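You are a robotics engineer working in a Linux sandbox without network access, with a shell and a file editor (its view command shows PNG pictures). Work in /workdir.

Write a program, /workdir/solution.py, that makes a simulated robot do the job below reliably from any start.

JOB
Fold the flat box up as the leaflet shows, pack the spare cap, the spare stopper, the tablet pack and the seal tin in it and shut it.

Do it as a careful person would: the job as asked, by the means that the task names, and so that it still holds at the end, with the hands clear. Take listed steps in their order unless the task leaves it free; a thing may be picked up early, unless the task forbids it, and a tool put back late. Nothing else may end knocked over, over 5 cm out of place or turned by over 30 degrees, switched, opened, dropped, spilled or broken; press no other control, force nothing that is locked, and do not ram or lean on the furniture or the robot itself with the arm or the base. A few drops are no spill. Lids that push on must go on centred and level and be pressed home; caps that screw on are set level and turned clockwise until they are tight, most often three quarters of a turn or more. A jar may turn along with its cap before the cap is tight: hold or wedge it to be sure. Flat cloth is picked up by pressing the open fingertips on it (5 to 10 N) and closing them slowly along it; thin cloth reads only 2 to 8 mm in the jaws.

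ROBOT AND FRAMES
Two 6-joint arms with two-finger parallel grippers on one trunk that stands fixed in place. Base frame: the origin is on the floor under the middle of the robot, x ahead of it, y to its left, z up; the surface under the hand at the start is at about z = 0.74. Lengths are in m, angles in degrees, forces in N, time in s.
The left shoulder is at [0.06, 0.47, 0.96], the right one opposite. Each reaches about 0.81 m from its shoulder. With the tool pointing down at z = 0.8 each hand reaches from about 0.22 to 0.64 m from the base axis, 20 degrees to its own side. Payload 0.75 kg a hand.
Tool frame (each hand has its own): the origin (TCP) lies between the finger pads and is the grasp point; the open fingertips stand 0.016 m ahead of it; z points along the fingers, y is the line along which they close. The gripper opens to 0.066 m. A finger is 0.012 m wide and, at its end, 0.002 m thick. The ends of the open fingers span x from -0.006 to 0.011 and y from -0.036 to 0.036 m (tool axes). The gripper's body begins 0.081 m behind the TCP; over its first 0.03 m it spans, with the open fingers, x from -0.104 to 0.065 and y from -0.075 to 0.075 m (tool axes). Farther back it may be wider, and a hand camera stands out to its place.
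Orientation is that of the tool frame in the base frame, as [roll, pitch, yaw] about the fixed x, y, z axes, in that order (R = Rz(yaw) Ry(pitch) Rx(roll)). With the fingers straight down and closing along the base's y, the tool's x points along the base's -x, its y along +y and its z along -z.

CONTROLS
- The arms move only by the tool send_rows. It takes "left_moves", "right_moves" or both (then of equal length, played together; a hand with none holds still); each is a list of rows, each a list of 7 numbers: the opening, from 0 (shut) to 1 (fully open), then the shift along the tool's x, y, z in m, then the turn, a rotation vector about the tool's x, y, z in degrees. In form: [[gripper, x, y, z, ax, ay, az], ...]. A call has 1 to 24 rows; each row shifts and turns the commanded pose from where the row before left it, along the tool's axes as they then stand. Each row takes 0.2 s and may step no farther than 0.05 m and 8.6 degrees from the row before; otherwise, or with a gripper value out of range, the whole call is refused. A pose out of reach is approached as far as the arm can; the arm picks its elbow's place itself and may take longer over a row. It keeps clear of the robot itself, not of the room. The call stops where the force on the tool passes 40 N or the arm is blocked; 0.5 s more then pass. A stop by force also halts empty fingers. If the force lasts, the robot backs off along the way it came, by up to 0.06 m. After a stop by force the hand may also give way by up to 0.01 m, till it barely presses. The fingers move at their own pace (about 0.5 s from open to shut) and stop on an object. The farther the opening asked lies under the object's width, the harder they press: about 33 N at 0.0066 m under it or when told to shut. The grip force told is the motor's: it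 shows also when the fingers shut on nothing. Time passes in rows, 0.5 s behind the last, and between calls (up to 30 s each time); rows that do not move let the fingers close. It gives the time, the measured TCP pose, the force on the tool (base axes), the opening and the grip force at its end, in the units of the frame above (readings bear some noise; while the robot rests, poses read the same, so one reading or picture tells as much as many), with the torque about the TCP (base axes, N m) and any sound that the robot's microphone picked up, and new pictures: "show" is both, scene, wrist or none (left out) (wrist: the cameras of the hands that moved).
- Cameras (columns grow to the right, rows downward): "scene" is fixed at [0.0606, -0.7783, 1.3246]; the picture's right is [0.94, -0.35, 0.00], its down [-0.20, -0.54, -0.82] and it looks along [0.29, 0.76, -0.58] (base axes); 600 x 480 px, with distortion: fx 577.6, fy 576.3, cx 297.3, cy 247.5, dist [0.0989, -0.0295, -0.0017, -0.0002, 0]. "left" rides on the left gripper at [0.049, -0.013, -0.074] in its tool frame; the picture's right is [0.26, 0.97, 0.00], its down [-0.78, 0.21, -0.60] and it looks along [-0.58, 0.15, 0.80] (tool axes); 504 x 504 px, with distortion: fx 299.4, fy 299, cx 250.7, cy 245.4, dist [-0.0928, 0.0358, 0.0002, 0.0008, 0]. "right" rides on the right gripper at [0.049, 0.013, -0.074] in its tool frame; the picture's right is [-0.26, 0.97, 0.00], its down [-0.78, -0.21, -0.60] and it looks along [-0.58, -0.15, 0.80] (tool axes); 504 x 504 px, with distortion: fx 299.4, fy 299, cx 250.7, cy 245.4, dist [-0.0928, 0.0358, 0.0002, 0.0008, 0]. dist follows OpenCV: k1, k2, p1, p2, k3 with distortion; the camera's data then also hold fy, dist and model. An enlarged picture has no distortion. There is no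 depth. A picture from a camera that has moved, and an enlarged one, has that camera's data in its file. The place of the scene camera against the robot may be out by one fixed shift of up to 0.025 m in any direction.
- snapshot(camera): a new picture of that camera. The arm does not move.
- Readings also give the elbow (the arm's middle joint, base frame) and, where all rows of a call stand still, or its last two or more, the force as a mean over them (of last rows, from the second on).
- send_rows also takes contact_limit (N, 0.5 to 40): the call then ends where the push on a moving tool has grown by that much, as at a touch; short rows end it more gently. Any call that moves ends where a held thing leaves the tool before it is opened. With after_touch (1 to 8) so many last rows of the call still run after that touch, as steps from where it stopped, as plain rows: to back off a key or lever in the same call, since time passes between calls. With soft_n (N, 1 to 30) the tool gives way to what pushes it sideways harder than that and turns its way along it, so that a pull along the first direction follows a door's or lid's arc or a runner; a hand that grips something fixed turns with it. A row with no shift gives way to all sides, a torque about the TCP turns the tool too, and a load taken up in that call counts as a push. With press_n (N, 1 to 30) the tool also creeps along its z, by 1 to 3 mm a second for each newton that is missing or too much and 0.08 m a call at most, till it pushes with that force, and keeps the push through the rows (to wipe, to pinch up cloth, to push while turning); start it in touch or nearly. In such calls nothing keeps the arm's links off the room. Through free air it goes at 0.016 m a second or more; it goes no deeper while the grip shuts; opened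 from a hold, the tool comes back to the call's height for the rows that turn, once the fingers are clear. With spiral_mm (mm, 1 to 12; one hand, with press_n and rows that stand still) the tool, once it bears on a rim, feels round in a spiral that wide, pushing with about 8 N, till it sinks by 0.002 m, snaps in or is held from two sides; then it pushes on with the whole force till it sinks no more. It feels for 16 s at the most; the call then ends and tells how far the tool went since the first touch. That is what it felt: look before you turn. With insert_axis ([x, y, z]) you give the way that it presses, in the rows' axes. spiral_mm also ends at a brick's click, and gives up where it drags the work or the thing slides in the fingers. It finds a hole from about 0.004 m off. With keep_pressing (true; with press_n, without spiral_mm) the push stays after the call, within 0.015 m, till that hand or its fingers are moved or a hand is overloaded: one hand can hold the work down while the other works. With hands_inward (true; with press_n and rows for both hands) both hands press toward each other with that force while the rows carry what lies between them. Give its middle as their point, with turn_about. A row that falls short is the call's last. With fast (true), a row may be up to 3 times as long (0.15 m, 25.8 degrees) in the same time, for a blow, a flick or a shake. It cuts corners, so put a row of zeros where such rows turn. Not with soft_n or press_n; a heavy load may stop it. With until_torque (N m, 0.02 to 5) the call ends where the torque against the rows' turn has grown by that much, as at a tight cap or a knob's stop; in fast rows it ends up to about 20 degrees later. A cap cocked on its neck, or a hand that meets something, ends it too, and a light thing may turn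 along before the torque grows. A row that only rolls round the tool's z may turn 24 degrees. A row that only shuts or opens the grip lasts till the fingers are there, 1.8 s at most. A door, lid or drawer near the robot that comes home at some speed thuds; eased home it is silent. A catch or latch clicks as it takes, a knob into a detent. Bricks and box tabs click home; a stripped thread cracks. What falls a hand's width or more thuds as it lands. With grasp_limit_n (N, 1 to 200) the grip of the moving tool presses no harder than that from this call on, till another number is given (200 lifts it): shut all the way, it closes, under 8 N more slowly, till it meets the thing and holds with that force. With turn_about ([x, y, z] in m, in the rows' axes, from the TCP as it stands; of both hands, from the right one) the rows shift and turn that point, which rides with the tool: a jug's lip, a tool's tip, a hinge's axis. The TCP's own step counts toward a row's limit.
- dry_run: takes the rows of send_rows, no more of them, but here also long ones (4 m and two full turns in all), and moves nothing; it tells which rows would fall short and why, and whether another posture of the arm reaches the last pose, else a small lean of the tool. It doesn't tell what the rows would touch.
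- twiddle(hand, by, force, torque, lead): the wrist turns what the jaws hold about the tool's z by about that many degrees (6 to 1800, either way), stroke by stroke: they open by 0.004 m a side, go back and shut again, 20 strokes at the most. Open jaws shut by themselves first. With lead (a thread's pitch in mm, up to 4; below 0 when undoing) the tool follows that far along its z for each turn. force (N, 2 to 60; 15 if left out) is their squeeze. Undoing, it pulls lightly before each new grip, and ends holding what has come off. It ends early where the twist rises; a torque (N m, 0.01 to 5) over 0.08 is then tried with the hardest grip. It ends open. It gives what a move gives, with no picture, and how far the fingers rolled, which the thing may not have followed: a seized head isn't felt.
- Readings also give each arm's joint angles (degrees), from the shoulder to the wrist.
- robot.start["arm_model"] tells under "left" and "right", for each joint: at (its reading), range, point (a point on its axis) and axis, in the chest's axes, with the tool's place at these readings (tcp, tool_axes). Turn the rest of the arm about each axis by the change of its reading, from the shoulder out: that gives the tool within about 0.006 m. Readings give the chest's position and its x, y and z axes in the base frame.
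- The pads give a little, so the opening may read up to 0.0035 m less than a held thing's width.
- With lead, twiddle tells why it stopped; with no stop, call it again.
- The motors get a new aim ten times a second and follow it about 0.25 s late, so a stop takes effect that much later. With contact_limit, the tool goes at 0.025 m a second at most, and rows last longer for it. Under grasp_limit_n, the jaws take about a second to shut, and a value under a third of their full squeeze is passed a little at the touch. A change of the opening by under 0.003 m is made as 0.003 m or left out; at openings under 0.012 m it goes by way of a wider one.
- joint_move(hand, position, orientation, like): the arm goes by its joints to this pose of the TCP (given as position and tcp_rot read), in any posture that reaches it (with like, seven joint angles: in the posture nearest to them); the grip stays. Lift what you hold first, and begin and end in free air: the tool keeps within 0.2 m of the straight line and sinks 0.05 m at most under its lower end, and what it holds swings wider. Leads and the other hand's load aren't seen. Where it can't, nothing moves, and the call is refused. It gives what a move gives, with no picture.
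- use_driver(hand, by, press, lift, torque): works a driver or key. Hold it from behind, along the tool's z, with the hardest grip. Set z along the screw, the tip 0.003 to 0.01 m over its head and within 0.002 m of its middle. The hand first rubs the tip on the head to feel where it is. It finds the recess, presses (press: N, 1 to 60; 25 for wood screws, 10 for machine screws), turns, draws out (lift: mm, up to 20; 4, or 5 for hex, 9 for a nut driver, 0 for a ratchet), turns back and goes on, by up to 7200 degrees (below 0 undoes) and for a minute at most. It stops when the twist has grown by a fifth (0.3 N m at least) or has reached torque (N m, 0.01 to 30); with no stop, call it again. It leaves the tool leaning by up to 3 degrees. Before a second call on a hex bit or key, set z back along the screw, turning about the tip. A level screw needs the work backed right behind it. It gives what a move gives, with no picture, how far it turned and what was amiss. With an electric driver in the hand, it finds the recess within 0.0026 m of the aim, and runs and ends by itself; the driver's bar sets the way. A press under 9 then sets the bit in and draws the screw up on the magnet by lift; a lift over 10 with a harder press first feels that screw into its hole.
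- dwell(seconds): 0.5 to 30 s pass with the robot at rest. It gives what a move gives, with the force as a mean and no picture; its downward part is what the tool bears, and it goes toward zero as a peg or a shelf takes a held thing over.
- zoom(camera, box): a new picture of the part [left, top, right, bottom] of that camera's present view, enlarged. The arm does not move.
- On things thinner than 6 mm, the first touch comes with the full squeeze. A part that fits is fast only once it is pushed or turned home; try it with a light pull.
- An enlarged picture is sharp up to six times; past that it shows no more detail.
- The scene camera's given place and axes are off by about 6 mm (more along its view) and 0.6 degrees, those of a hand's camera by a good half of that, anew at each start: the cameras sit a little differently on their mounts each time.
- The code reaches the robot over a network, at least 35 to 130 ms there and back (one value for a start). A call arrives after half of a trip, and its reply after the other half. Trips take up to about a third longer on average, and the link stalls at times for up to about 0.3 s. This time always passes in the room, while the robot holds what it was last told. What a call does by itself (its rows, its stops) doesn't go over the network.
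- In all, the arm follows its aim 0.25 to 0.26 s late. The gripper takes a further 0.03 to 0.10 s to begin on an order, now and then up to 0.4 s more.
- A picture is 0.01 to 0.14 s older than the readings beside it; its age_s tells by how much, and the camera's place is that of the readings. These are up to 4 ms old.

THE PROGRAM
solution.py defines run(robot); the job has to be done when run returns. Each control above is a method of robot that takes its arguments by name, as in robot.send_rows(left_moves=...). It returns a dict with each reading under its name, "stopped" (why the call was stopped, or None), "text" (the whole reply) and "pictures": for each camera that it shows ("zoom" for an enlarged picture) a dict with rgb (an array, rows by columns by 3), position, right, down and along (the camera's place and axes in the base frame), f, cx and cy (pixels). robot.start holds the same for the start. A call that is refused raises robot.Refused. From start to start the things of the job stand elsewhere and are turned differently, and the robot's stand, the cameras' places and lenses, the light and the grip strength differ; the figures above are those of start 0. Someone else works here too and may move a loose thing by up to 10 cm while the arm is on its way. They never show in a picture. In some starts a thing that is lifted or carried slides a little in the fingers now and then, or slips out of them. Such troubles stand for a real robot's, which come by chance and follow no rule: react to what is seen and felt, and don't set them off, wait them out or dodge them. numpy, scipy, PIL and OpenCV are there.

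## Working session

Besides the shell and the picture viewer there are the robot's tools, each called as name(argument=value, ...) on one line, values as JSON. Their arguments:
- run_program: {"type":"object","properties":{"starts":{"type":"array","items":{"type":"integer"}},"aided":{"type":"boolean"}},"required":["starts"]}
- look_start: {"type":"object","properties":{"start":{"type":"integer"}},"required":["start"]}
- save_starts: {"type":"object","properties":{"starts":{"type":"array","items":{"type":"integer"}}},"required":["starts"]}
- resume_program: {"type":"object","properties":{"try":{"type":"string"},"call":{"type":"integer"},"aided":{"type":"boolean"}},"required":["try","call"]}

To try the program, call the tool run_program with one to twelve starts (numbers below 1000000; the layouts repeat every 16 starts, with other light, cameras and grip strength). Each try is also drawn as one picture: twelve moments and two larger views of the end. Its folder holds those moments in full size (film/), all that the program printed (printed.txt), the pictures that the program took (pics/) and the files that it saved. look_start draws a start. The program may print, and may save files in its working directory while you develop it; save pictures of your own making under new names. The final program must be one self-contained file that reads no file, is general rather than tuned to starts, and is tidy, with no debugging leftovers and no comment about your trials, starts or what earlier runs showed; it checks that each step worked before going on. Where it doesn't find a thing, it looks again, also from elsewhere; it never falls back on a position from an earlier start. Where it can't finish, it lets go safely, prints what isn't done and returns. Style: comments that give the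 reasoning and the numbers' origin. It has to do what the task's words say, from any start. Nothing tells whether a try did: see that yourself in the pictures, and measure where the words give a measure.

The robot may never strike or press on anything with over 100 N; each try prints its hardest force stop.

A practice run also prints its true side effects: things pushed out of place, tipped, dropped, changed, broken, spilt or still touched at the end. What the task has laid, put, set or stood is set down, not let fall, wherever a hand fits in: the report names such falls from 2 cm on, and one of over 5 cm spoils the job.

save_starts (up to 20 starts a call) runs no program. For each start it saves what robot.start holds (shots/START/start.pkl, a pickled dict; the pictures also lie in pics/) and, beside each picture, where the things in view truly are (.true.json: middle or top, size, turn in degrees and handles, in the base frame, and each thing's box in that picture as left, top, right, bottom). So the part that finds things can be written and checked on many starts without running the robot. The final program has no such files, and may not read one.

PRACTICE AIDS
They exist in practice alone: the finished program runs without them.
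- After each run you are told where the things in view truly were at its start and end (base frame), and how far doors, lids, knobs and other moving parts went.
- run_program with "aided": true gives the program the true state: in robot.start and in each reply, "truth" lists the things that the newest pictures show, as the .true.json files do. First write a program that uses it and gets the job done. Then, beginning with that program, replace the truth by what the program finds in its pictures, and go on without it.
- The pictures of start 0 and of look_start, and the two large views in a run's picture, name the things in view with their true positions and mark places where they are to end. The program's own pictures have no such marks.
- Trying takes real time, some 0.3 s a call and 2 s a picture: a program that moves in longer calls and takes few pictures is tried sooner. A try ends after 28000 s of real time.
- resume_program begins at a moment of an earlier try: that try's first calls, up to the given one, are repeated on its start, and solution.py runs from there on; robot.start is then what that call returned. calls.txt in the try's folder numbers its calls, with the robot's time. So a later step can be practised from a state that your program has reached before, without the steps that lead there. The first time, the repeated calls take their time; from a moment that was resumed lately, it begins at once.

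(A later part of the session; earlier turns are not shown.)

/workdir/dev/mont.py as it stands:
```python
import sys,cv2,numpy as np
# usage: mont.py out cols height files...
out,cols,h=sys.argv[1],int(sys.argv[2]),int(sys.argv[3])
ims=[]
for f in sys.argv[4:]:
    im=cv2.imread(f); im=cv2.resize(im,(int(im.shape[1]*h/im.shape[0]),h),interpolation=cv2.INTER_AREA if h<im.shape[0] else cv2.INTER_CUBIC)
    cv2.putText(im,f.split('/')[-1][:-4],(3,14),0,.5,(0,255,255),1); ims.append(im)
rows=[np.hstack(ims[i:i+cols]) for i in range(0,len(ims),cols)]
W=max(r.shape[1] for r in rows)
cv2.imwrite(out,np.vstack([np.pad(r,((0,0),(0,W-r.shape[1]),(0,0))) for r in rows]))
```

View /tmp/a.png

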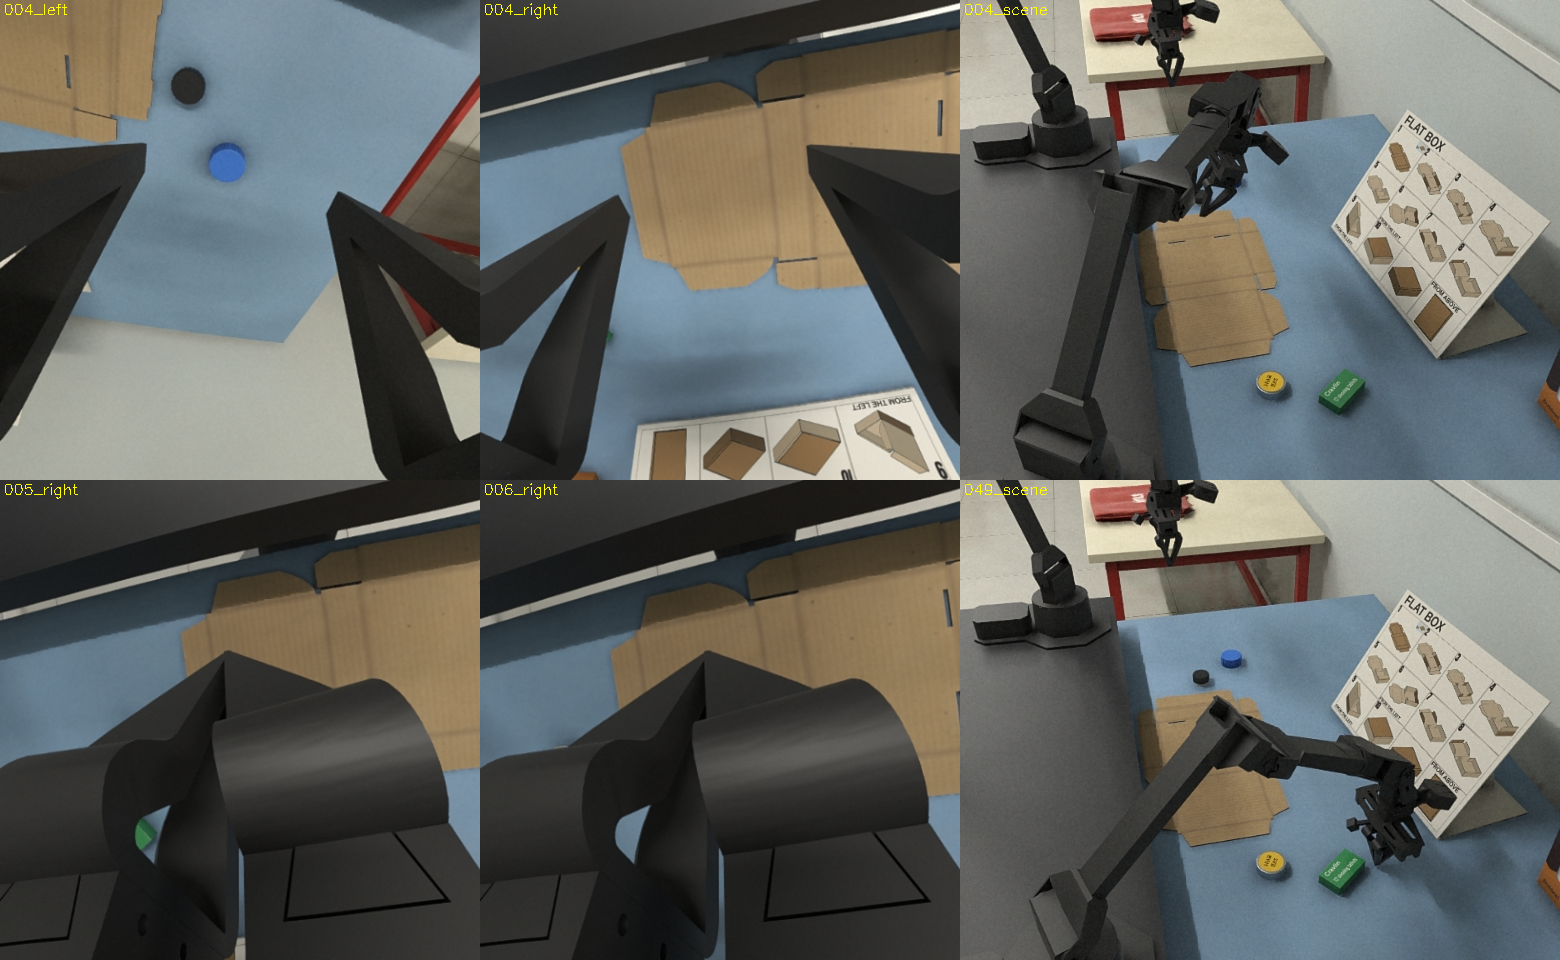

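```bash
cd /workdir && cat > dev/geo0.py <<'EOF'
import json,numpy as np,collections,cv2,pickle
acc=collections.defaultdict(list); poses={}
for i in range(16):
    T={}
    for c in ['scene','left','right']:
        for t in json.load(open(f'shots/{i}/pics/000_{c}.true.json'))['things']: T[t['name']]=t
    c=np.array(T['flat box']['centre'][:2])
    # direction from parts on the centre line
    num=np.zeros(2)
    for n,v in (('lid',-.186),('lid flap',-.272),('inner wall',.145),('wall top',.12),('front wall',.096),('back wall',-.096)):
        if 'flat box '+n in T: num+=v*(np.array(T['flat box '+n]['centre'][:2])-c)
    V=num/np.linalg.norm(num);U=np.array([V[1],-V[0]])
    poses[i]=(c,U,V)
    for n,t in T.items():
        if n.startswith('flat box '):
            for k in('centre','pivot','handles','top'):
                if k in t:
                    p=np.array(t[k]).ravel(); acc[n[9:],k].append([(p[:2]-c)@U,(p[:2]-c)@V,p[2]])
for k in sorted(acc): print(k,len(acc[k]),(np.mean(acc[k],0)*1000).round(1))
pickle.dump(poses,open('dev/poses.pkl','wb'))
EOF
python3 dev/geo0.py
```

```text
('back wall', 'centre') 16 [-1.00e-01 -9.56e+01  7.41e+02]
('back wall', 'pivot') 16 [ -0. -74. 741.]
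('front wall', 'centre') 13 [ -0.   95.9 741. ]
('front wall', 'pivot') 13 [ -0.   74.3 741. ]
('inner wall', 'centre') 12 [  0.  145.2 741. ]
('inner wall', 'handles') 12 [  0.  158.4 741. ]
('inner wall', 'pivot') 12 [-1.00e-01  1.24e+02  7.41e+02]
('inside', 'top') 16 [  0.   -1.5 743. ]
('left back ear', 'centre') 7 [113.1 -94.9 741. ]
('left back ear', 'handles') 7 [ 104.2 -113.2  741. ]
('left back ear', 'pivot') 7 [113.7 -70.7 741. ]
('left front ear', 'centre') 8 [112.9  97.8 741. ]
('left front ear', 'handles') 8 [104.1 118.8 741. ]
('left front ear', 'pivot') 8 [113.6  71.  741. ]
('left lid wing', 'centre') 10 [ 103.4 -189.   741. ]
('left lid wing', 'handles') 10 [ 114.  -198.6  741. ]
('left lid wing', 'pivot') 10 [  86.9 -186.2  741. ]
('left side', 'centre') 5 [113.3   0.  741. ]
('left side', 'pivot') 5 [9.16e+01 1.00e-01 7.41e+02]
('lid', 'centre') 15 [   0.  -186.3  741. ]
('lid', 'pivot') 15 [ 1.000e-01 -1.169e+02  7.410e+02]
('lid flap', 'centre') 14 [   0.  -272.2  741. ]
('lid flap', 'handles') 14 [   0. -282.  741.]
('lid flap', 'pivot') 14 [ 1.000e-01 -2.549e+02  7.410e+02]
('right back ear', 'centre') 10 [-112.8  -94.9  741. ]
('right back ear', 'handles') 10 [-108.5 -112.9  741. ]
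('right back ear', 'pivot') 10 [-113.6  -70.6  741. ]
('right front ear', 'centre') 13 [-113.    98.1  741. ]
('right front ear', 'handles') 13 [-108.8  118.7  741. ]
('right front ear', 'pivot') 13 [-113.6   70.9  741. ]
('right lid wing', 'centre') 12 [-103.  -188.9  741. ]
('right lid wing', 'handles') 12 [-113.9 -198.5  741. ]
('right lid wing', 'pivot') 12 [ -86.9 -186.4  741. ]
('right side', 'centre') 12 [-1.131e+02  1.000e-01  7.410e+02]
('right side', 'pivot') 12 [-91.4   0.  741. ]
('wall top', 'centre') 13 [  0.  120.8 741. ]
('wall top', 'pivot') 13 [1.000e-01 1.172e+02 7.410e+02]
```

```bash
cd /workdir && cat > dev/kin.py <<'EOF'
import numpy as np
from scipy.spatial.transform import Rotation as Rot
import pickle
s=pickle.load(open('shots/0/start.pkl','rb'))
for h in('left','right'):
    m=s['arm_model'][h]; P=np.array(m['point']);A=np.array(m['axis']);q=np.radians(m['at'])
    tcp=np.array(m['tcp']);T=np.array(m['tool_axes']).T
    for j in range(6,-1,-1):
        if j==2: continue
    # undo the joints from the shoulder out
    for j in range(7):
        if j==2: continue
        R=Rot.from_rotvec(-A[j]*q[j]).as_matrix();o=P[j].copy()
        P[j+1:]=(P[j+1:]-o)@R.T+o;A[j+1:]=A[j+1:]@R.T;tcp=R@(tcp-o)+o;T=R@T
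    print(h);print(np.hstack([P,A]).round(4));print(tcp.round(4));print(T.round(3))
EOF
python3 dev/kin.py
```

```text
left
[[ 6.000e-02  4.700e-01 -4.810e-02  0.000e+00  0.000e+00 -1.000e+00]
 [ 6.000e-02  4.700e-01  0.000e+00 -1.000e-04  1.000e+00  0.000e+00]
 [ 6.000e-02  4.700e-01  0.000e+00  0.000e+00  0.000e+00  0.000e+00]
 [ 1.195e-01  4.700e-01  3.000e-01 -1.000e-04  1.000e+00 -0.000e+00]
 [ 1.196e-01  4.700e-01  5.001e-01  1.000e-04  1.000e-04 -1.000e+00]
 [ 1.196e-01  4.700e-01  6.000e-01 -2.000e-04  1.000e+00  1.000e-04]
 [ 1.195e-01  4.700e-01  7.047e-01  2.000e-04  1.000e-04 -1.000e+00]]
[0.1195 0.47   0.7997]
[[ 1.     0.001 -0.001]
 [-0.001  1.    -0.   ]
 [ 0.001  0.     1.   ]]
right
[[ 6.000e-02 -4.700e-01 -4.800e-02  0.000e+00  0.000e+00  1.000e+00]
 [ 6.000e-02 -4.700e-01 -0.000e+00 -0.000e+00  1.000e+00  0.000e+00]
 [ 6.000e-02 -4.700e-01 -0.000e+00  0.000e+00  0.000e+00  0.000e+00]
 [ 1.196e-01 -4.700e-01  3.000e-01 -0.000e+00  1.000e+00  0.000e+00]
 [ 1.197e-01 -4.700e-01  5.000e-01  0.000e+00  0.000e+00  1.000e+00]
 [ 1.197e-01 -4.700e-01  6.000e-01 -1.000e-04  1.000e+00 -0.000e+00]
 [ 1.197e-01 -4.700e-01  7.047e-01  1.000e-04  0.000e+00  1.000e+00]]
[ 0.1195 -0.47    0.7997]
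[[ 1.    -0.001 -0.001]
 [ 0.001  1.     0.   ]
 [ 0.001  0.     1.   ]]
```

```bash
cd /workdir
cat > dev/lib0.py <<'EOF'
import numpy as np, cv2, pickle, json
from scipy.spatial.transform import Rotation as Rot
_LOG=open('log.txt','w')
def log(*a): print(*a,file=_LOG,flush=True)
def rpy(a): return Rot.from_euler('xyz',a,degrees=True).as_matrix()
def rv(a): return Rot.from_rotvec(a,degrees=True).as_matrix()
def Rz(a): c,s=np.cos(a),np.sin(a); return np.array([[c,-s,0],[s,c,0],[0,0,1]])
def Ry(a): c,s=np.cos(a),np.sin(a); return np.array([[c,0,s],[0,1,0],[-s,0,c]])
DOWN=np.diag([-1.,1,-1]); HANDS=('left','right')
SH={'left':np.array([.06,.47,.96]),'right':np.array([.06,-.47,.96])}
EL=np.array([.05955,0,.3]); L1=np.linalg.norm(EL); A1=np.arctan2(EL[0],EL[2]); L2=.3; L3=.1997
LO=np.radians([-175,-104,13,-175,-105,-175]); HI=np.radians([175,70,178,175,126,175])
def fk(h,q,full=False):
    R=np.eye(3);p=SH[h].copy();O=[];A=[]
    for j,(rot,off) in enumerate(((Rz,0),(Ry,EL),(Ry,[0,0,.2]),(Rz,[0,0,.1]),(Ry,[0,0,.1047]),(Rz,[0,0,L3-.1047]))):
        O.append(p);A.append(R[:,2 if rot is Rz else 1]);R=R@rot(q[j]);p=p+R@(np.zeros(3)+off)
    if full:
        O=np.array(O);A=np.array(A)
        return p,R,np.vstack([np.cross(A,p-O).T,A.T]),O,A
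    return p,R
def ik(h,p,R,near=None):
    w=p-L3*R[:,2]-SH[h]; a=np.arctan2(w[1],w[0]); r=np.hypot(w[0],w[1]); d=np.linalg.norm(w)
    c=(d*d-L1*L1-L2*L2)/(2*L1*L2)
    if abs(c)>1: return None
    e=np.arccos(c); s=np.arctan2(r,w[2])-np.arctan2(L2*np.sin(e),L1+L2*c)-A1; e+=A1
    W=(Rz(a)@Ry(s+e)).T@R; out=[]
    for sg in(1,-1):
        q=np.array([a,s,e,np.arctan2(sg*W[1,2],sg*W[0,2]),sg*np.arccos(np.clip(W[2,2],-1,1)),np.arctan2(sg*W[2,1],-sg*W[2,0])]); out.append(q)
    q=out[0] if near is None else min(out,key=lambda q:np.abs(q-near).sum())
    return q if (q>LO).all() and (q<HI).all() else None
def joints(r,h):
    q=np.radians(np.delete(r[h+'_joint angles'],2))
    return q*([-1,1,1,-1,1,-1] if h=='left' else 1)
def tool(z,y):
    z=np.array(z,float);z/=np.linalg.norm(z);y=np.array(y,float);y-=z*(y@z);y/=np.linalg.norm(y)
    return np.column_stack([np.cross(y,z),y,z])
class Bot:
    def __init__(s,robot):
        s.r=robot; s.last=robot.start; s.rec=[]
        s.p={h:np.array(s.last[h+'_position']) for h in HANDS}
        s.R={h:rpy(s.last[h+'_tcp_rot']) for h in HANDS}
        s.g={h:1. for h in HANDS}; s.note(s.last)
    def note(s,r):
        d={k:v for k,v in r.items() if k not in('pictures','text')}
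        d['cmd']={h:(s.p[h].copy(),s.R[h].copy(),s.g[h]) for h in HANDS}; d['pics']=list(r.get('pictures',{})); s.rec.append(d)
    def save(s): pickle.dump(s.rec,open('rec.pkl','wb'))
    def rows(s,h,p,R,g,n):
        p0,R0=s.p[h],s.R[h]; w=Rot.from_matrix(R0.T@R).as_rotvec(degrees=True)/n
        out=[];Rc=R0.copy();q=joints(s.last,h)
        for i in range(n):
            out.append([g]+list(Rc.T@(p-p0)/n)+list(w)); Rc=Rc@rv(w)
            q=ik(h,p0+(p-p0)*(i+1)/n,Rc,q)
            if q is None: raise ValueError(f'unreachable {h} {p} row {i}/{n}')
        s.p[h],s.R[h],s.g[h]=np.array(p,float),R,g
        return [[float(x) for x in r] for r in out]
    def go(s,step=.04,n=1,show=None,**k):
        T={h:k.pop(h) for h in HANDS if h in k}
        for h,(p,R,g) in T.items():
            n=max(n,int(np.ceil(np.linalg.norm(np.array(p)-s.p[h])/step)),int(np.ceil(np.degrees(Rot.from_matrix(s.R[h].T@R).magnitude())/8)))
        rows={h+'_moves':s.rows(h,np.array(p,float),R,g,n) for h,(p,R,g) in T.items()}
        for i in range(0,n,24):
            kk=dict(k)
            if show and i+24>=n: kk['show']=show
            s.last=s.r.send_rows(**{a:b[i:i+24] for a,b in rows.items()},**kk); s.note(s.last)
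        for h in T: s.rep(h)
        return s.last
    def snap(s,cam):
        r=s.r.snapshot(camera=cam); s.note({**s.last,**r}); return r
    def zoom(s,cam,box):
        r=s.r.zoom(camera=cam,box=[int(x) for x in box]); s.note({**s.last,**r}); return r
    def rep(s,h):
        r=s.last
        e=np.array(r[h+'_position'])-s.p[h]; a=Rot.from_matrix(rpy(r[h+'_tcp_rot'])@s.R[h].T).as_rotvec(degrees=True)
        log(len(s.rec)-1,r['clock'],h[0],'cmd',s.p[h].round(4),'err',(e*1000).round(1),'rot',a.round(1),'F',r[h+'_contact_force'],'w',r[h+'_width'],r['stopped'] or '')
def project(c,P):
    X=(np.atleast_2d(P)-c['position'])@np.array([c['right'],c['down'],c['along']]).T
    x,y=X[:,0]/X[:,2],X[:,1]/X[:,2]
    if 'dist' in c:
        k1,k2,p1,p2,k3=c['dist'];r2=x*x+y*y;f=1+k1*r2+k2*r2**2
        x,y=x*f+2*p1*x*y+p2*(r2+2*x*x),y*f+p1*(r2+2*y*y)+2*p2*x*y
    return np.column_stack([c['f']*x+c['cx'],c.get('fy',c['f'])*y+c['cy']])
def truth(r): return {t['name'].replace('flat box ',''):t for t in r.get('truth',[])}
def run(robot):
    b=Bot(robot)
    try: main(b)
    finally: b.save()
EOF
cat dev/lib0.py > solution.py; cat >> solution.py <<'EOF'
def main(b):
    sc=b.last['pictures']['scene']
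    b.go(left=([.35,.45,1.05],DOWN,1),right=([.35,-.45,1.05],DOWN,1))
    c=np.array([.441,.005,.743]);V=Rz(np.radians(7))[:,1];U=Rz(np.radians(7))[:,0]
    for u in(-.07,.07):
        for v in(-.22,-.06,.1):
            x,y=project(sc,c+u*U+v*V)[0]; b.zoom('scene',[x-75,y-60,x+75,y+60])
    # gripper seen from several sides
    al=sc['along'].copy()
    P=np.array([.4,-.25,.88])
    def shot(R,g,w=90):
        b.go(right=(P,R,g))
        x,y=project(sc,P-.05*R[:,2])[0]; b.zoom('scene',[x-w*1.25,y-w,x+w*1.25,y+w])
    R=tool(sc['down'],sc['along'])
    try:
        shot(R,0,70);shot(R,1,130)
    except ValueError as e: log(e)
    R=R@rv([0,0,-45]);shot(R,1,70)
    R=R@rv([0,0,-45]);shot(R,1,70);shot(R,0,70);shot(R,1,130)
    for g in(1,.75,.5,.25,0):
        b.go(right=(P,R,g),n=4); b.snap('right')
EOF
```

```text
(no output)
```

run_program(starts=[4])

```text
start 4: the program ran to its end; ended at 22 s after 29 calls; force stops 0; side effects: none; picture: runs/004_start4/film.png
truly, at the start (base frame, m): flat box middle [0.441, 0.005, 0.741], turned -173.0 degrees; spare cap middle [0.39, 0.353, 0.752], turned 129.0 degrees; flat box inside top [0.442, 0.003, 0.743], turned -173.0 degrees; spare stopper middle [0.501, 0.221, 0.753], turned 144.0 degrees; tablet pack middle [0.339, -0.312, 0.75], turned -94.0 degrees; seal tin middle [0.435, -0.375, 0.749], turned -31.0 degrees; flat box wall top middle [0.426, 0.125, 0.741], turned to -0.0 degrees (shut 90.0, open 0.0); flat box inner wall middle [0.423, 0.149, 0.741], turned to 0.0 degrees (shut 90.0, open 0.0); flat box front wall middle [0.429, 0.1, 0.741], turned to -0.0 degrees (shut 90.0, open 0.0); flat box right front ear middle [0.317, 0.088, 0.741], turned to -0.0 degrees (shut 90.0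, open 0.0); flat box right back ear middle [0.341, -0.103, 0.741], turned to 0.0 degrees (shut 90.0, open 0.0); flat box left front ear middle [0.541, 0.116, 0.741], turned to -0.0 degrees (shut 90.0, open 0.0); flat box right side middle [0.329, -0.009, 0.741], turned to 0.0 degrees (shut 90.0, open 0.0); flat box right lid wing middle [0.363, -0.195, 0.741], turned to 0.0 degrees (shut 90.0, open 0.0); flat box back wall middle [0.453, -0.09, 0.741], turned to -0.0 degrees (shut 90.0, open 0.0); flat box left side middle [0.554, 0.019, 0.741], turned to 0.0 degrees (shut 90.0, open 0.0)
truly, at the end (base frame, m): flat box middle [0.441, 0.005, 0.741], turned -173.0 degrees; spare cap middle [0.39, 0.353, 0.752], turned 129.0 degrees; flat box inside top [0.442, 0.003, 0.743], turned -173.0 degrees; spare stopper middle [0.501, 0.221, 0.753], turned 144.0 degrees; tablet pack middle [0.339, -0.312, 0.75], turned -94.0 degrees; seal tin middle [0.435, -0.375, 0.749], turned -31.0 degrees; flat box right lid wing middle [0.363, -0.195, 0.741], turned to 0.0 degrees (shut 90.0, open 0.0); flat box lid flap middle [0.476, -0.265, 0.741], turned to 0.0 degrees (shut 90.0, open 0.0); flat box lid middle [0.465, -0.18, 0.741], turned to 0.0 degrees (shut 90.0, open 0.0); flat box right back ear middle [0.341, -0.103, 0.741], turned to 0.0 degrees (shut 90.0, open 0.0); flat box back wall middle [0.453, -0.09, 0.741], turned to -0.0 degrees (shut 90.0, open 0.0); flat box left lid wing middle [0.568, -0.169, 0.741], turned to 0.0 degrees (shut 90.0, open 0.0); flat box left back ear middle [0.565, -0.075, 0.741], turned to 0.0 degrees (shut 90.0, open 0.0); flat box right side middle [0.329, -0.009, 0.741], turned to 0.0 degrees (shut 90.0, open 0.0); flat box left side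 middle [0.554, 0.019, 0.741], turned to 0.0 degrees (shut 90.0, open 0.0); flat box right front ear middle [0.317, 0.088, 0.741], turned to -0.0 degrees (shut 90.0, open 0.0)
truly, parts that move: flat box wall top turns from 90 (shut) to 0 (open) degrees: -0 at the start, -0 to -0 on the way, -0 at the end; flat box inner wall turns from 90 (shut) to 0 (open) degrees: 0 at the start, 0 to 0 on the way, 0 at the end; flat box front wall turns from 90 (shut) to 0 (open) degrees: -0 at the start, -0 to -0 on the way, -0 at the end; flat box right front ear turns from 90 (shut) to 0 (open) degrees: -0 at the start, -0 to -0 on the way, -0 at the end; flat box right back ear turns from 90 (shut) to 0 (open) degrees: 0 at the start, 0 to 0 on the way, 0 at the end; flat box left front ear turns from 90 (shut) to 0 (open) degrees: -0 at the start, -0 to -0 on the way, -0 at the end; flat box right side turns from 90 (shut) to 0 (open) degrees: 0 at the start, 0 to 0 on the way, 0 at the end; flat box right lid wing turns from 90 (shut) to 0 (open) degrees: 0 at the start, 0 to 0 on the way, 0 at the end
```

```bash
cd /workdir && cat runs/004_start4/log.txt | cut -c1-130; ls runs/004_start4/pics | grep png | tr '\n' ' '; cat > dev/rect.py <<'EOF'
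import sys,json,glob,pickle,numpy as np,cv2
d='runs/004_start4/pics/'
c,U,V=pickle.load(open('dev/poses.pkl','rb'))[4]
S=4 # px per mm
vv,uu=np.meshgrid(np.arange(-300,180,1/S),np.arange(145,-145,-1/S))
P=np.dstack([c[0]+(uu*U[0]+vv*V[0])/1000,c[1]+(uu*U[1]+vv*V[1])/1000,uu*0+.743]).reshape(-1,3)
out=np.zeros(uu.shape+(3,));W=np.zeros(uu.shape)
for f in sorted(glob.glob(d+'*zoom.json'))[:6]:
    j=json.load(open(f));im=cv2.imread(f[:-4]+'png')
    X=(P-j['position'])@np.array([j['right'],j['down'],j['along']]).T
    x=(X[:,0]/X[:,2]*j['f']+j['cx']).reshape(uu.shape).astype('f4');y=(X[:,1]/X[:,2]*j['f']+j['cy']).reshape(uu.shape).astype('f4')
    w=np.clip(np.minimum(np.minimum(x,im.shape[1]-x),np.minimum(y,im.shape[0]-y))-2,0,None)**2
    out+=cv2.remap(im,x,y,cv2.INTER_CUBIC)*w[...,None];W+=w
cv2.imwrite('dev/blank_rect.png',out/(W[...,None]+1e-9))
EOF
python3 dev/rect.py; d=runs/004_start4/pics; python3 dev/mont.py /tmp/a.png 3 480 $(ls $d/*zoom.png | tail -n +7)
```

```text
1 2.5 l cmd [0.35 0.45 1.05] err [ 2.   0.1 -1.5] rot [-0.4 -0.1  0.1] F [7.9, -1.1, 2.1] w 0.066 
1 2.5 r cmd [ 0.35 -0.45  1.05] err [ 1.8  0.4 -4. ] rot [ 0.7  0.6 -0. ] F [5.6, 1.1, -0.4] w 0.066 
8 5.3 r cmd [ 0.4  -0.25  0.88] err [-0.1 -0.3  2. ] rot [0.8 0.  0.4] F [-8.4, -6.6, -0.4] w 0.0 
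10 6.6 r cmd [ 0.4  -0.25  0.88] err [0.4 0.2 1.5] rot [0.5 0.2 0.1] F [-9.2, -7.7, 0.1] w 0.0655 
12 8.6 r cmd [ 0.4  -0.25  0.88] err [0.8 0.5 1.1] rot [ 0.4  0.1 -0.1] F [-0.7, -0.4, 1.5] w 0.0655 
14 10.5 r cmd [ 0.4  -0.25  0.88] err [0.4 0.8 0.8] rot [ 0.4 -0.  -0.2] F [-2.5, -0.8, 0.8] w 0.0655 
16 11.8 r cmd [ 0.4  -0.25  0.88] err [0.7 0.7 0.8] rot [ 0.4 -0.  -0.1] F [-1.6, -1.3, 0.7] w 0.0 
18 13.2 r cmd [ 0.4  -0.25  0.88] err [0.7 0.7 0.7] rot [ 0.4 -0.  -0.1] F [-2.6, -0.1, 0.5] w 0.066 
20 14.8 r cmd [ 0.4  -0.25  0.88] err [0.7 0.8 0.7] rot [ 0.4 -0.  -0.1] F [-2.0, -1.9, 0.2] w 0.066 
22 16.5 r cmd [ 0.4  -0.25  0.88] err [0.8 0.8 0.7] rot [ 0.3 -0.1 -0.1] F [-1.9, -1.3, 0.9] w 0.0499 
24 18.2 r cmd [ 0.4  -0.25  0.88] err [0.9 0.9 0.6] rot [ 0.3 -0.1 -0.1] F [-2.9, -1.9, 0.7] w 0.0329 
26 20.0 r cmd [ 0.4  -0.25  0.88] err [0.9 1.  0.6] rot [ 0.3 -0.1 -0.1] F [-2.0, -1.9, -0.1] w 0.017 
28 21.5 r cmd [ 0.4  -0.25  0.88] err [1.1 1.  0.6] rot [ 0.3 -0.1 -0.1] F [-2.0, -1.1, 0.7] w 0.0 
000_left.png 000_right.png 000_scene.png 002_zoom.png 003_zoom.png 004_zoom.png 005_zoom.png 006_zoom.png 007_zoom.png 010_zoom.png 012_zoom.png 014_zoom.png 017_zoom.png 019_zoom.png 021_zoom.png 023_right.png 026_right.png 028_right.png 030_right.png 033_right.png [ WARN:0@1.054] global loadsave.cpp:1063 imwrite_ Unsupported depth image for selected encoder is fallbacked to CV_8U.
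```

View /workdir/dev/blank_rect.png

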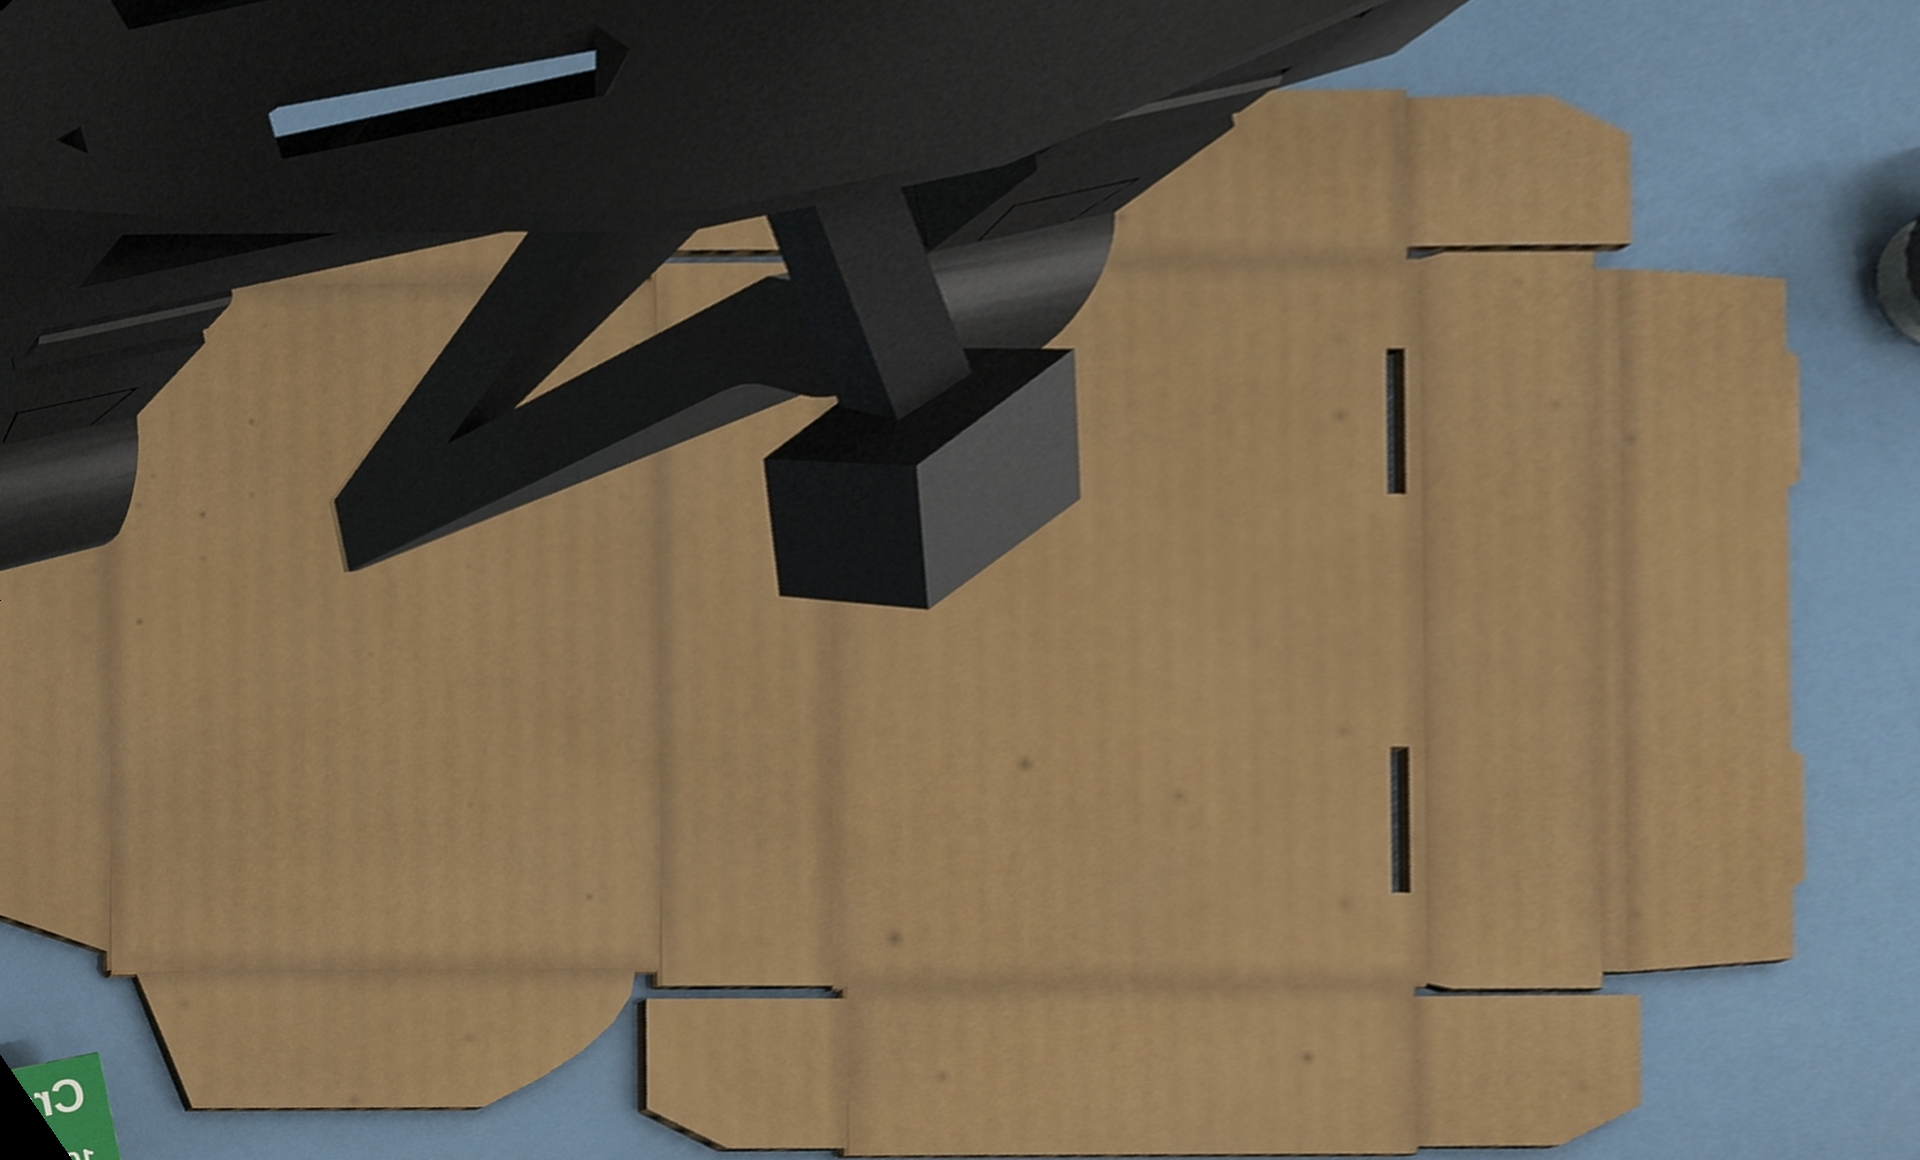

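View /tmp/a.png

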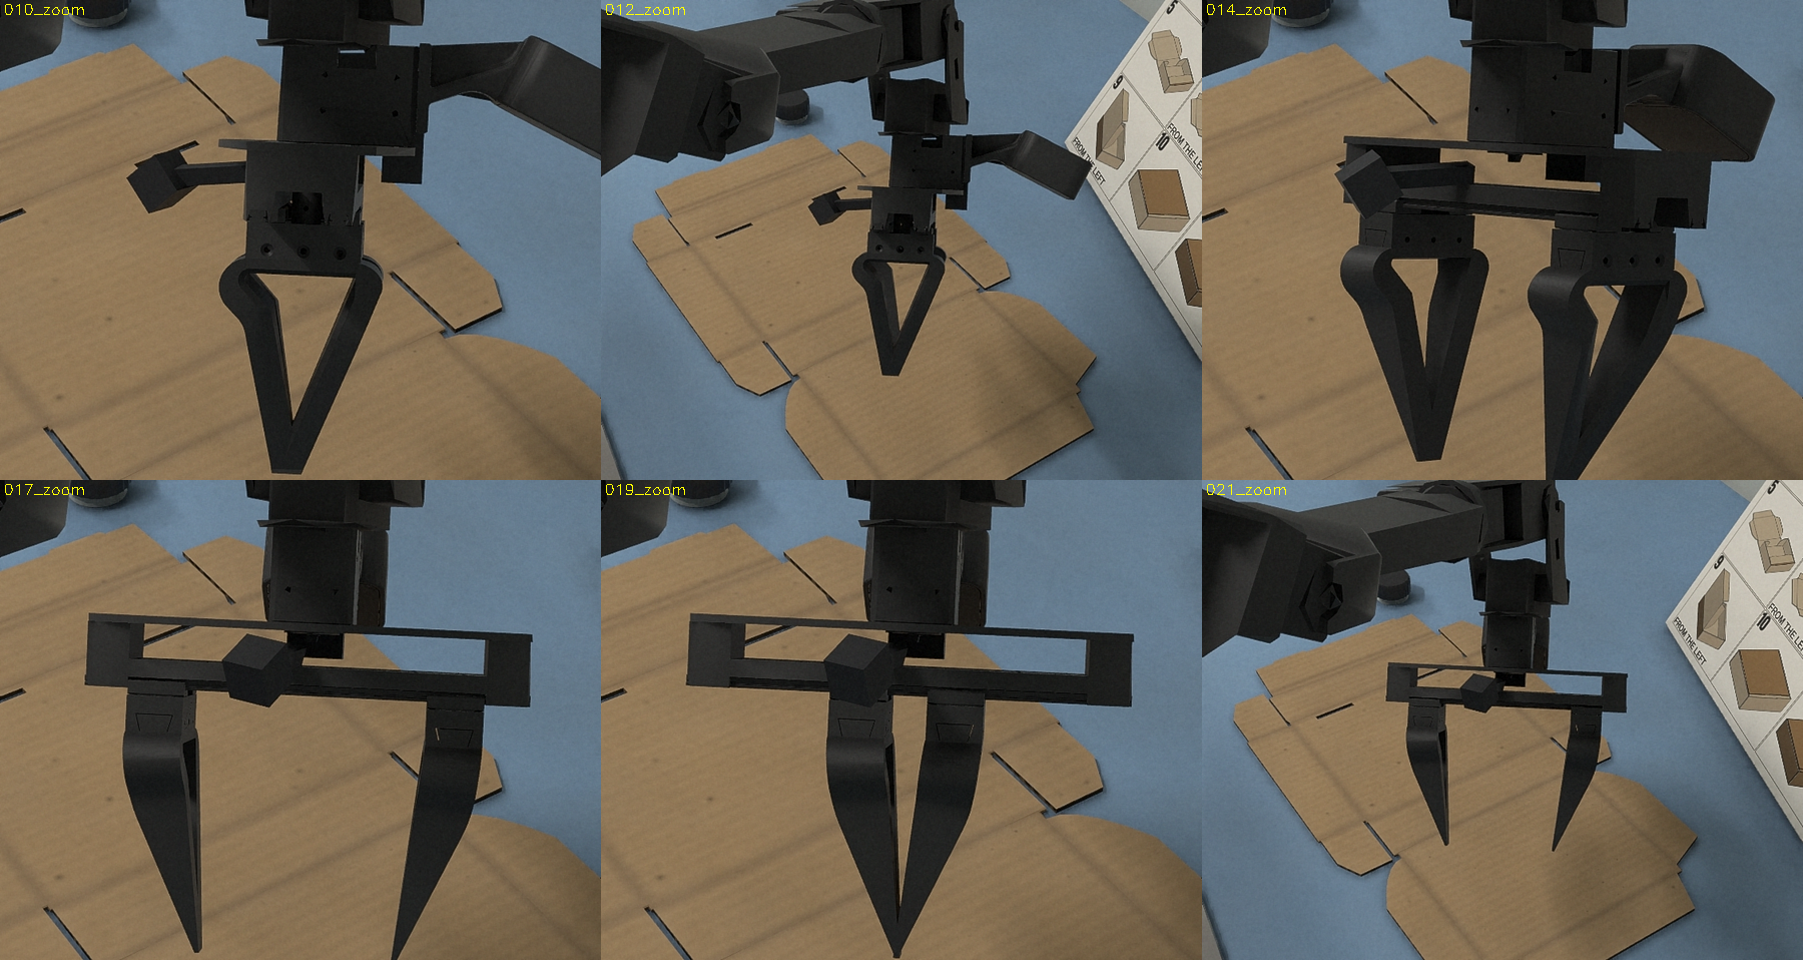

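```bash
cd /workdir
cat >> dev/lib0.py <<'EOF'
def angles(r):
    T=truth(r); return ' '.join(f"{''.join(w[0] for w in n.split())}={t['now']:.0f}" for n,t in T.items() if 'now' in t and abs(t['now'])>=.5)+(f"  box {T['flat box']['centre']} {T['flat box']['yaw']} tilt {T['flat box']['tilt']}" if 'flat box' in T else '')
class Frame:
    def __init__(s,c,yaw): s.c=np.array([c[0],c[1],.74]); s.R=Rz(np.radians(yaw))
    def p(s,u,v,z): return s.c+s.R@np.array([u,v,z])/1000
    def d(s,*v): return s.R@np.array(v,float)
def tip(P,R,g,side=0):
    return (P-R@np.array([0,side*g*.033,.016]),R,g)
EOF
cat dev/lib0.py > solution.py; cat >> solution.py <<'EOF'
def main(b):
    F=Frame([.441,.005],7)
    s,c=np.sin,np.cos;r=np.radians
    Rr=tool(F.d(.25,.6,-.75),F.d(-1,.4,0))
    Rl=tool(F.d(.25,-.45,-.85),F.d(1,0,.3))
    log(Rl.round(2))
    b.go(right=tip(F.p(0,-40,80),Rr,0),left=tip(F.p(-150,30,80),Rl,1,-1))
    b.go(right=tip(F.p(0,-40,10),Rr,0),left=tip(F.p(-150,30,15),Rl,1,-1),show='both')
    b.go(right=tip(F.p(0,-40,-18),Rr,0),left=tip(F.p(-150,30,-8),Rl,1,-1),n=4,show='both')
    b.go(left=tip(F.p(-124,30,-6),Rl,1,-1),n=6,show='both'); log(angles(b.last))
    for a in(15,30,50,70,90):
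        b.go(left=tip(F.p(-91.5-33*c(r(a)),30,1.5+33*s(r(a))),Rl,1,-1),n=3,show='both'); log(angles(b.last))
    for a in (110,130,150):
        b.go(left=tip(F.p(-140,30,30),Rl,1,-1),n=3,show='scene'); log('released',angles(b.last))
        b.go(left=tip(F.p(-91.5,30,30),Rl,1,-1),n=3)
        b.go(left=tip(F.p(-91.5-30*c(r(a)),30,1.5+30*s(r(a))),Rl,1,-1),n=3,show='scene'); log(angles(b.last))
    b.go(left=tip(F.p(-91.5,30,70),Rl,1,-1),n=3,show='scene'); log('released',angles(b.last))
    b.r.dwell(seconds=20); log(angles(b.snap('scene')))
EOF
```

```text
(no output)
```

run_program(starts=[4], aided=true)

```text
start 4: the program ran to its end; ended at 47 s after 21 calls; force stops 0; side effects: sp box is still touched; picture: runs/005_start4/film.png
truly, at the start (base frame, m): flat box middle [0.441, 0.005, 0.741], turned -173.0 degrees; spare cap middle [0.39, 0.353, 0.752], turned 129.0 degrees; flat box inside top [0.442, 0.003, 0.743], turned -173.0 degrees; spare stopper middle [0.501, 0.221, 0.753], turned 144.0 degrees; tablet pack middle [0.339, -0.312, 0.75], turned -94.0 degrees; seal tin middle [0.435, -0.375, 0.749], turned -31.0 degrees; flat box wall top middle [0.426, 0.125, 0.741], turned to -0.0 degrees (shut 90.0, open 0.0); flat box inner wall middle [0.423, 0.149, 0.741], turned to 0.0 degrees (shut 90.0, open 0.0); flat box front wall middle [0.429, 0.1, 0.741], turned to -0.0 degrees (shut 90.0, open 0.0); flat box right front ear middle [0.317, 0.088, 0.741], turned to -0.0 degrees (shut 90.0, open 0.0); flat box right back ear middle [0.341, -0.103, 0.741], turned to 0.0 degrees (shut 90.0, open 0.0); flat box left front ear middle [0.541, 0.116, 0.741], turned to -0.0 degrees (shut 90.0, open 0.0); flat box right side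 middle [0.329, -0.009, 0.741], turned to 0.0 degrees (shut 90.0, open 0.0); flat box right lid wing middle [0.363, -0.195, 0.741], turned to 0.0 degrees (shut 90.0, open 0.0); flat box back wall middle [0.453, -0.09, 0.741], turned to -0.0 degrees (shut 90.0, open 0.0); flat box left side middle [0.554, 0.019, 0.741], turned to 0.0 degrees (shut 90.0, open 0.0)
truly, at the end (base frame, m): flat box middle [0.451, 0.015, 0.741], turned -173.0 degrees; spare cap middle [0.39, 0.353, 0.752], turned 129.0 degrees; flat box inside top [0.451, 0.014, 0.743], turned -173.0 degrees; spare stopper middle [0.501, 0.221, 0.753], turned 144.0 degrees; tablet pack middle [0.339, -0.312, 0.75], turned -94.0 degrees; seal tin middle [0.435, -0.375, 0.749], turned -31.0 degrees; flat box back wall middle [0.462, -0.08, 0.742], turned to 0.0 degrees (shut 90.0, open 0.0); flat box right side middle [0.339, 0.002, 0.742], turned to 0.9 degrees (shut 90.0, open 0.0); flat box right front ear middle [0.327, 0.099, 0.742], turned to 0.0 degrees (shut 90.0, open 0.0); flat box right back ear middle [0.35, -0.093, 0.742], turned to 0.0 degrees (shut 90.0, open 0.0); flat box left back ear middle [0.574, -0.065, 0.742], turned to 0.0 degrees (shut 90.0, open 0.0); flat box front wall middle [0.439, 0.111, 0.742], turned to 0.0 degrees (shut 90.0, open 0.0); flat box left side middle [0.563, 0.029, 0.742], turned to 0.0 degrees (shut 90.0, open 0.0); flat box lid middle [0.473, -0.169, 0.742], turned to -0.0 degrees (shut 90.0, open 0.0); flat box wall top middle [0.436, 0.135, 0.742], turned to -0.0 degrees (shut 90.0, open 0.0); flat box inner wall middle [0.433, 0.16, 0.742], turned to -0.0 degrees (shut 90.0, open 0.0)
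truly, parts that move: flat box wall top turns from 90 (shut) to 0 (open) degrees: -0 at the start, -0 to -0 on the way, -0 at the end; flat box inner wall turns from 90 (shut) to 0 (open) degrees: 0 at the start, 0 to 0 on the way, -0 at the end; flat box front wall turns from 90 (shut) to 0 (open) degrees: -0 at the start, -0 to -0 on the way, 0 at the end; flat box right front ear turns from 90 (shut) to 0 (open) degrees: -0 at the start, -0 to -0 on the way, 0 at the end; flat box right back ear turns from 90 (shut) to 0 (open) degrees: 0 at the start, 0 to 0 on the way, 0 at the end; flat box left front ear turns from 90 (shut) to 0 (open) degrees: -0 at the start, -0 to -0 on the way, -0 at the end; flat box right side turns from 90 (shut) to 0 (open) degrees: 0 at the start, 0 to 1 on the way, 0.9 at the end; flat box right lid wing turns from 90 (shut) to 0 (open) degrees: 0 at the start, 0 to 0 on the way, 0 at the end
```

```bash
cd /workdir && d=runs/005_start4; cut -c1-140 $d/log.txt | head -24; ls $d/pics | grep png | tr '\n' ' '; python3 dev/mont.py /tmp/a.png 3 440 $d/pics/00{3,4}_{scene,left,right}.png
```

```text
[[ 0.02  0.95  0.3 ]
 [ 0.9   0.11 -0.42]
 [-0.43  0.28 -0.86]]
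1 3.0 l cmd [0.315 0.027 0.843] err [ 3.9 -1.3  7.1] rot [-0.3 -0.6  0.4] F [0.3, -1.9, 3.4] w 0.066 
1 3.0 r cmd [ 0.4431 -0.0448  0.8321] err [-2.3 -1.4  2. ] rot [-0.2 -0.1 -0. ] F [-7.0, -5.0, 2.3] w 0.0 
2 4.0 l cmd [0.315 0.027 0.778] err [ 3.9 -2.5  7. ] rot [-0.3 -0.6  0.2] F [0.7, -2.2, 3.6] w 0.066 
2 4.0 r cmd [ 0.4431 -0.0448  0.7621] err [-0.8 -0.5  2.3] rot [-0.2  0.   0.1] F [-6.0, -5.8, 5.0] w 0.0 
3 5.5 l cmd [0.315 0.027 0.755] err [ 4.  -2.7 11.7] rot [-0.3 -1.2 -0.4] F [-6.4, 9.9, 17.8] w 0.066 
3 5.5 r cmd [ 0.4431 -0.0448  0.7341] err [ 6.2  8.1 22.2] rot [ 1.8 -1.1 -0.1] F [-8.2, -9.2, 21.4] w 0.0 
4 7.3 l cmd [0.3408 0.0302 0.757 ] err [-16.1 -10.6   8.7] rot [-0.2 -0.5 -2.2] F [-12.2, 11.5, 15.6] w 0.066 
  box [0.449, 0.014, 0.741] -173.0 tilt 0
5 8.6 l cmd [0.3414 0.0302 0.7731] err [-7.5 -2.3 -7.4] rot [ 0.8  0.3 -0.7] F [-1.1, -2.5, -5.2] w 0.066 
  box [0.449, 0.014, 0.741] -173.0 tilt 0
6 9.8 l cmd [0.3447 0.0306 0.781 ] err [ -9.3   0.3 -12. ] rot [ 1.5  0.5 -1. ] F [-1.0, 0.0, -5.9] w 0.066 
rs=1  box [0.45, 0.014, 0.741] -173.0 tilt 0
7 11.1 l cmd [0.352  0.0315 0.7898] err [ -2.4   5.2 -12.4] rot [ 1.5  0.4 -0.2] F [-0.6, 0.1, -6.2] w 0.066 
rs=1  box [0.45, 0.015, 0.741] -173.0 tilt 0
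8 12.3 l cmd [0.3619 0.0327 0.7955] err [ -2.8   4.4 -11.8] rot [ 1.4  0.4 -0.2] F [-0.1, -0.1, -5.5] w 0.066 
rs=1  box [0.45, 0.015, 0.741] -173.0 tilt 0
9 13.6 l cmd [0.3731 0.0341 0.7975] err [-2.1  3.  -7.6] rot [ 1.   0.3 -0.1] F [-2.1, 2.2, -3.4] w 0.066 
rs=1  box [0.45, 0.015, 0.741] -173.0 tilt 0
10 14.9 l cmd [0.3249 0.0282 0.793 ] err [ 2.2  1.  -7.8] rot [1.1 0.2 0.1] F [5.5, -8.2, -6.8] w 0.066 
released rs=1  box [0.45, 0.015, 0.741] -173.0 tilt 0
11 16.1 l cmd [0.3731 0.0341 0.793 ] err [0.3 1.5 3.7] rot [ 0.2 -0.4 -0.2] F [-3.5, 7.6, 2.2] w 0.066 
000_left.png 000_right.png 000_scene.png 002_left.png 002_right.png 002_scene.png 003_left.png 003_right.png 003_scene.png 004_left.png 004_scene.png 005_left.png 005_scene.png 006_left.png 006_scene.png 007_left.png 007_scene.png 008_left.png 008_scene.png 009_left.png 009_scene.png 010_scene.png 012_scene.png 013_scene.png 015_scene.png 016_scene.png 018_scene.png 019_scene.png 022_scene.png [ WARN:0@0.067] global loadsave.cpp:275 findDecoder imread_('runs/005_start4/pics/004_right.png'): can't open/read file: check file path/integrity
Traceback (most recent call last):
  File "/workdir/dev/mont.py", line 6, in <module>
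    im=cv2.imread(f); im=cv2.resize(im,(int(im.shape[1]*h/im.shape[0]),h),interpolation=cv2.INTER_AREA if h<im.shape[0] else cv2.INTER_CUBIC)
                                            ^^^^^^^^
AttributeError: 'NoneType' object has no attribute 'shape'
```

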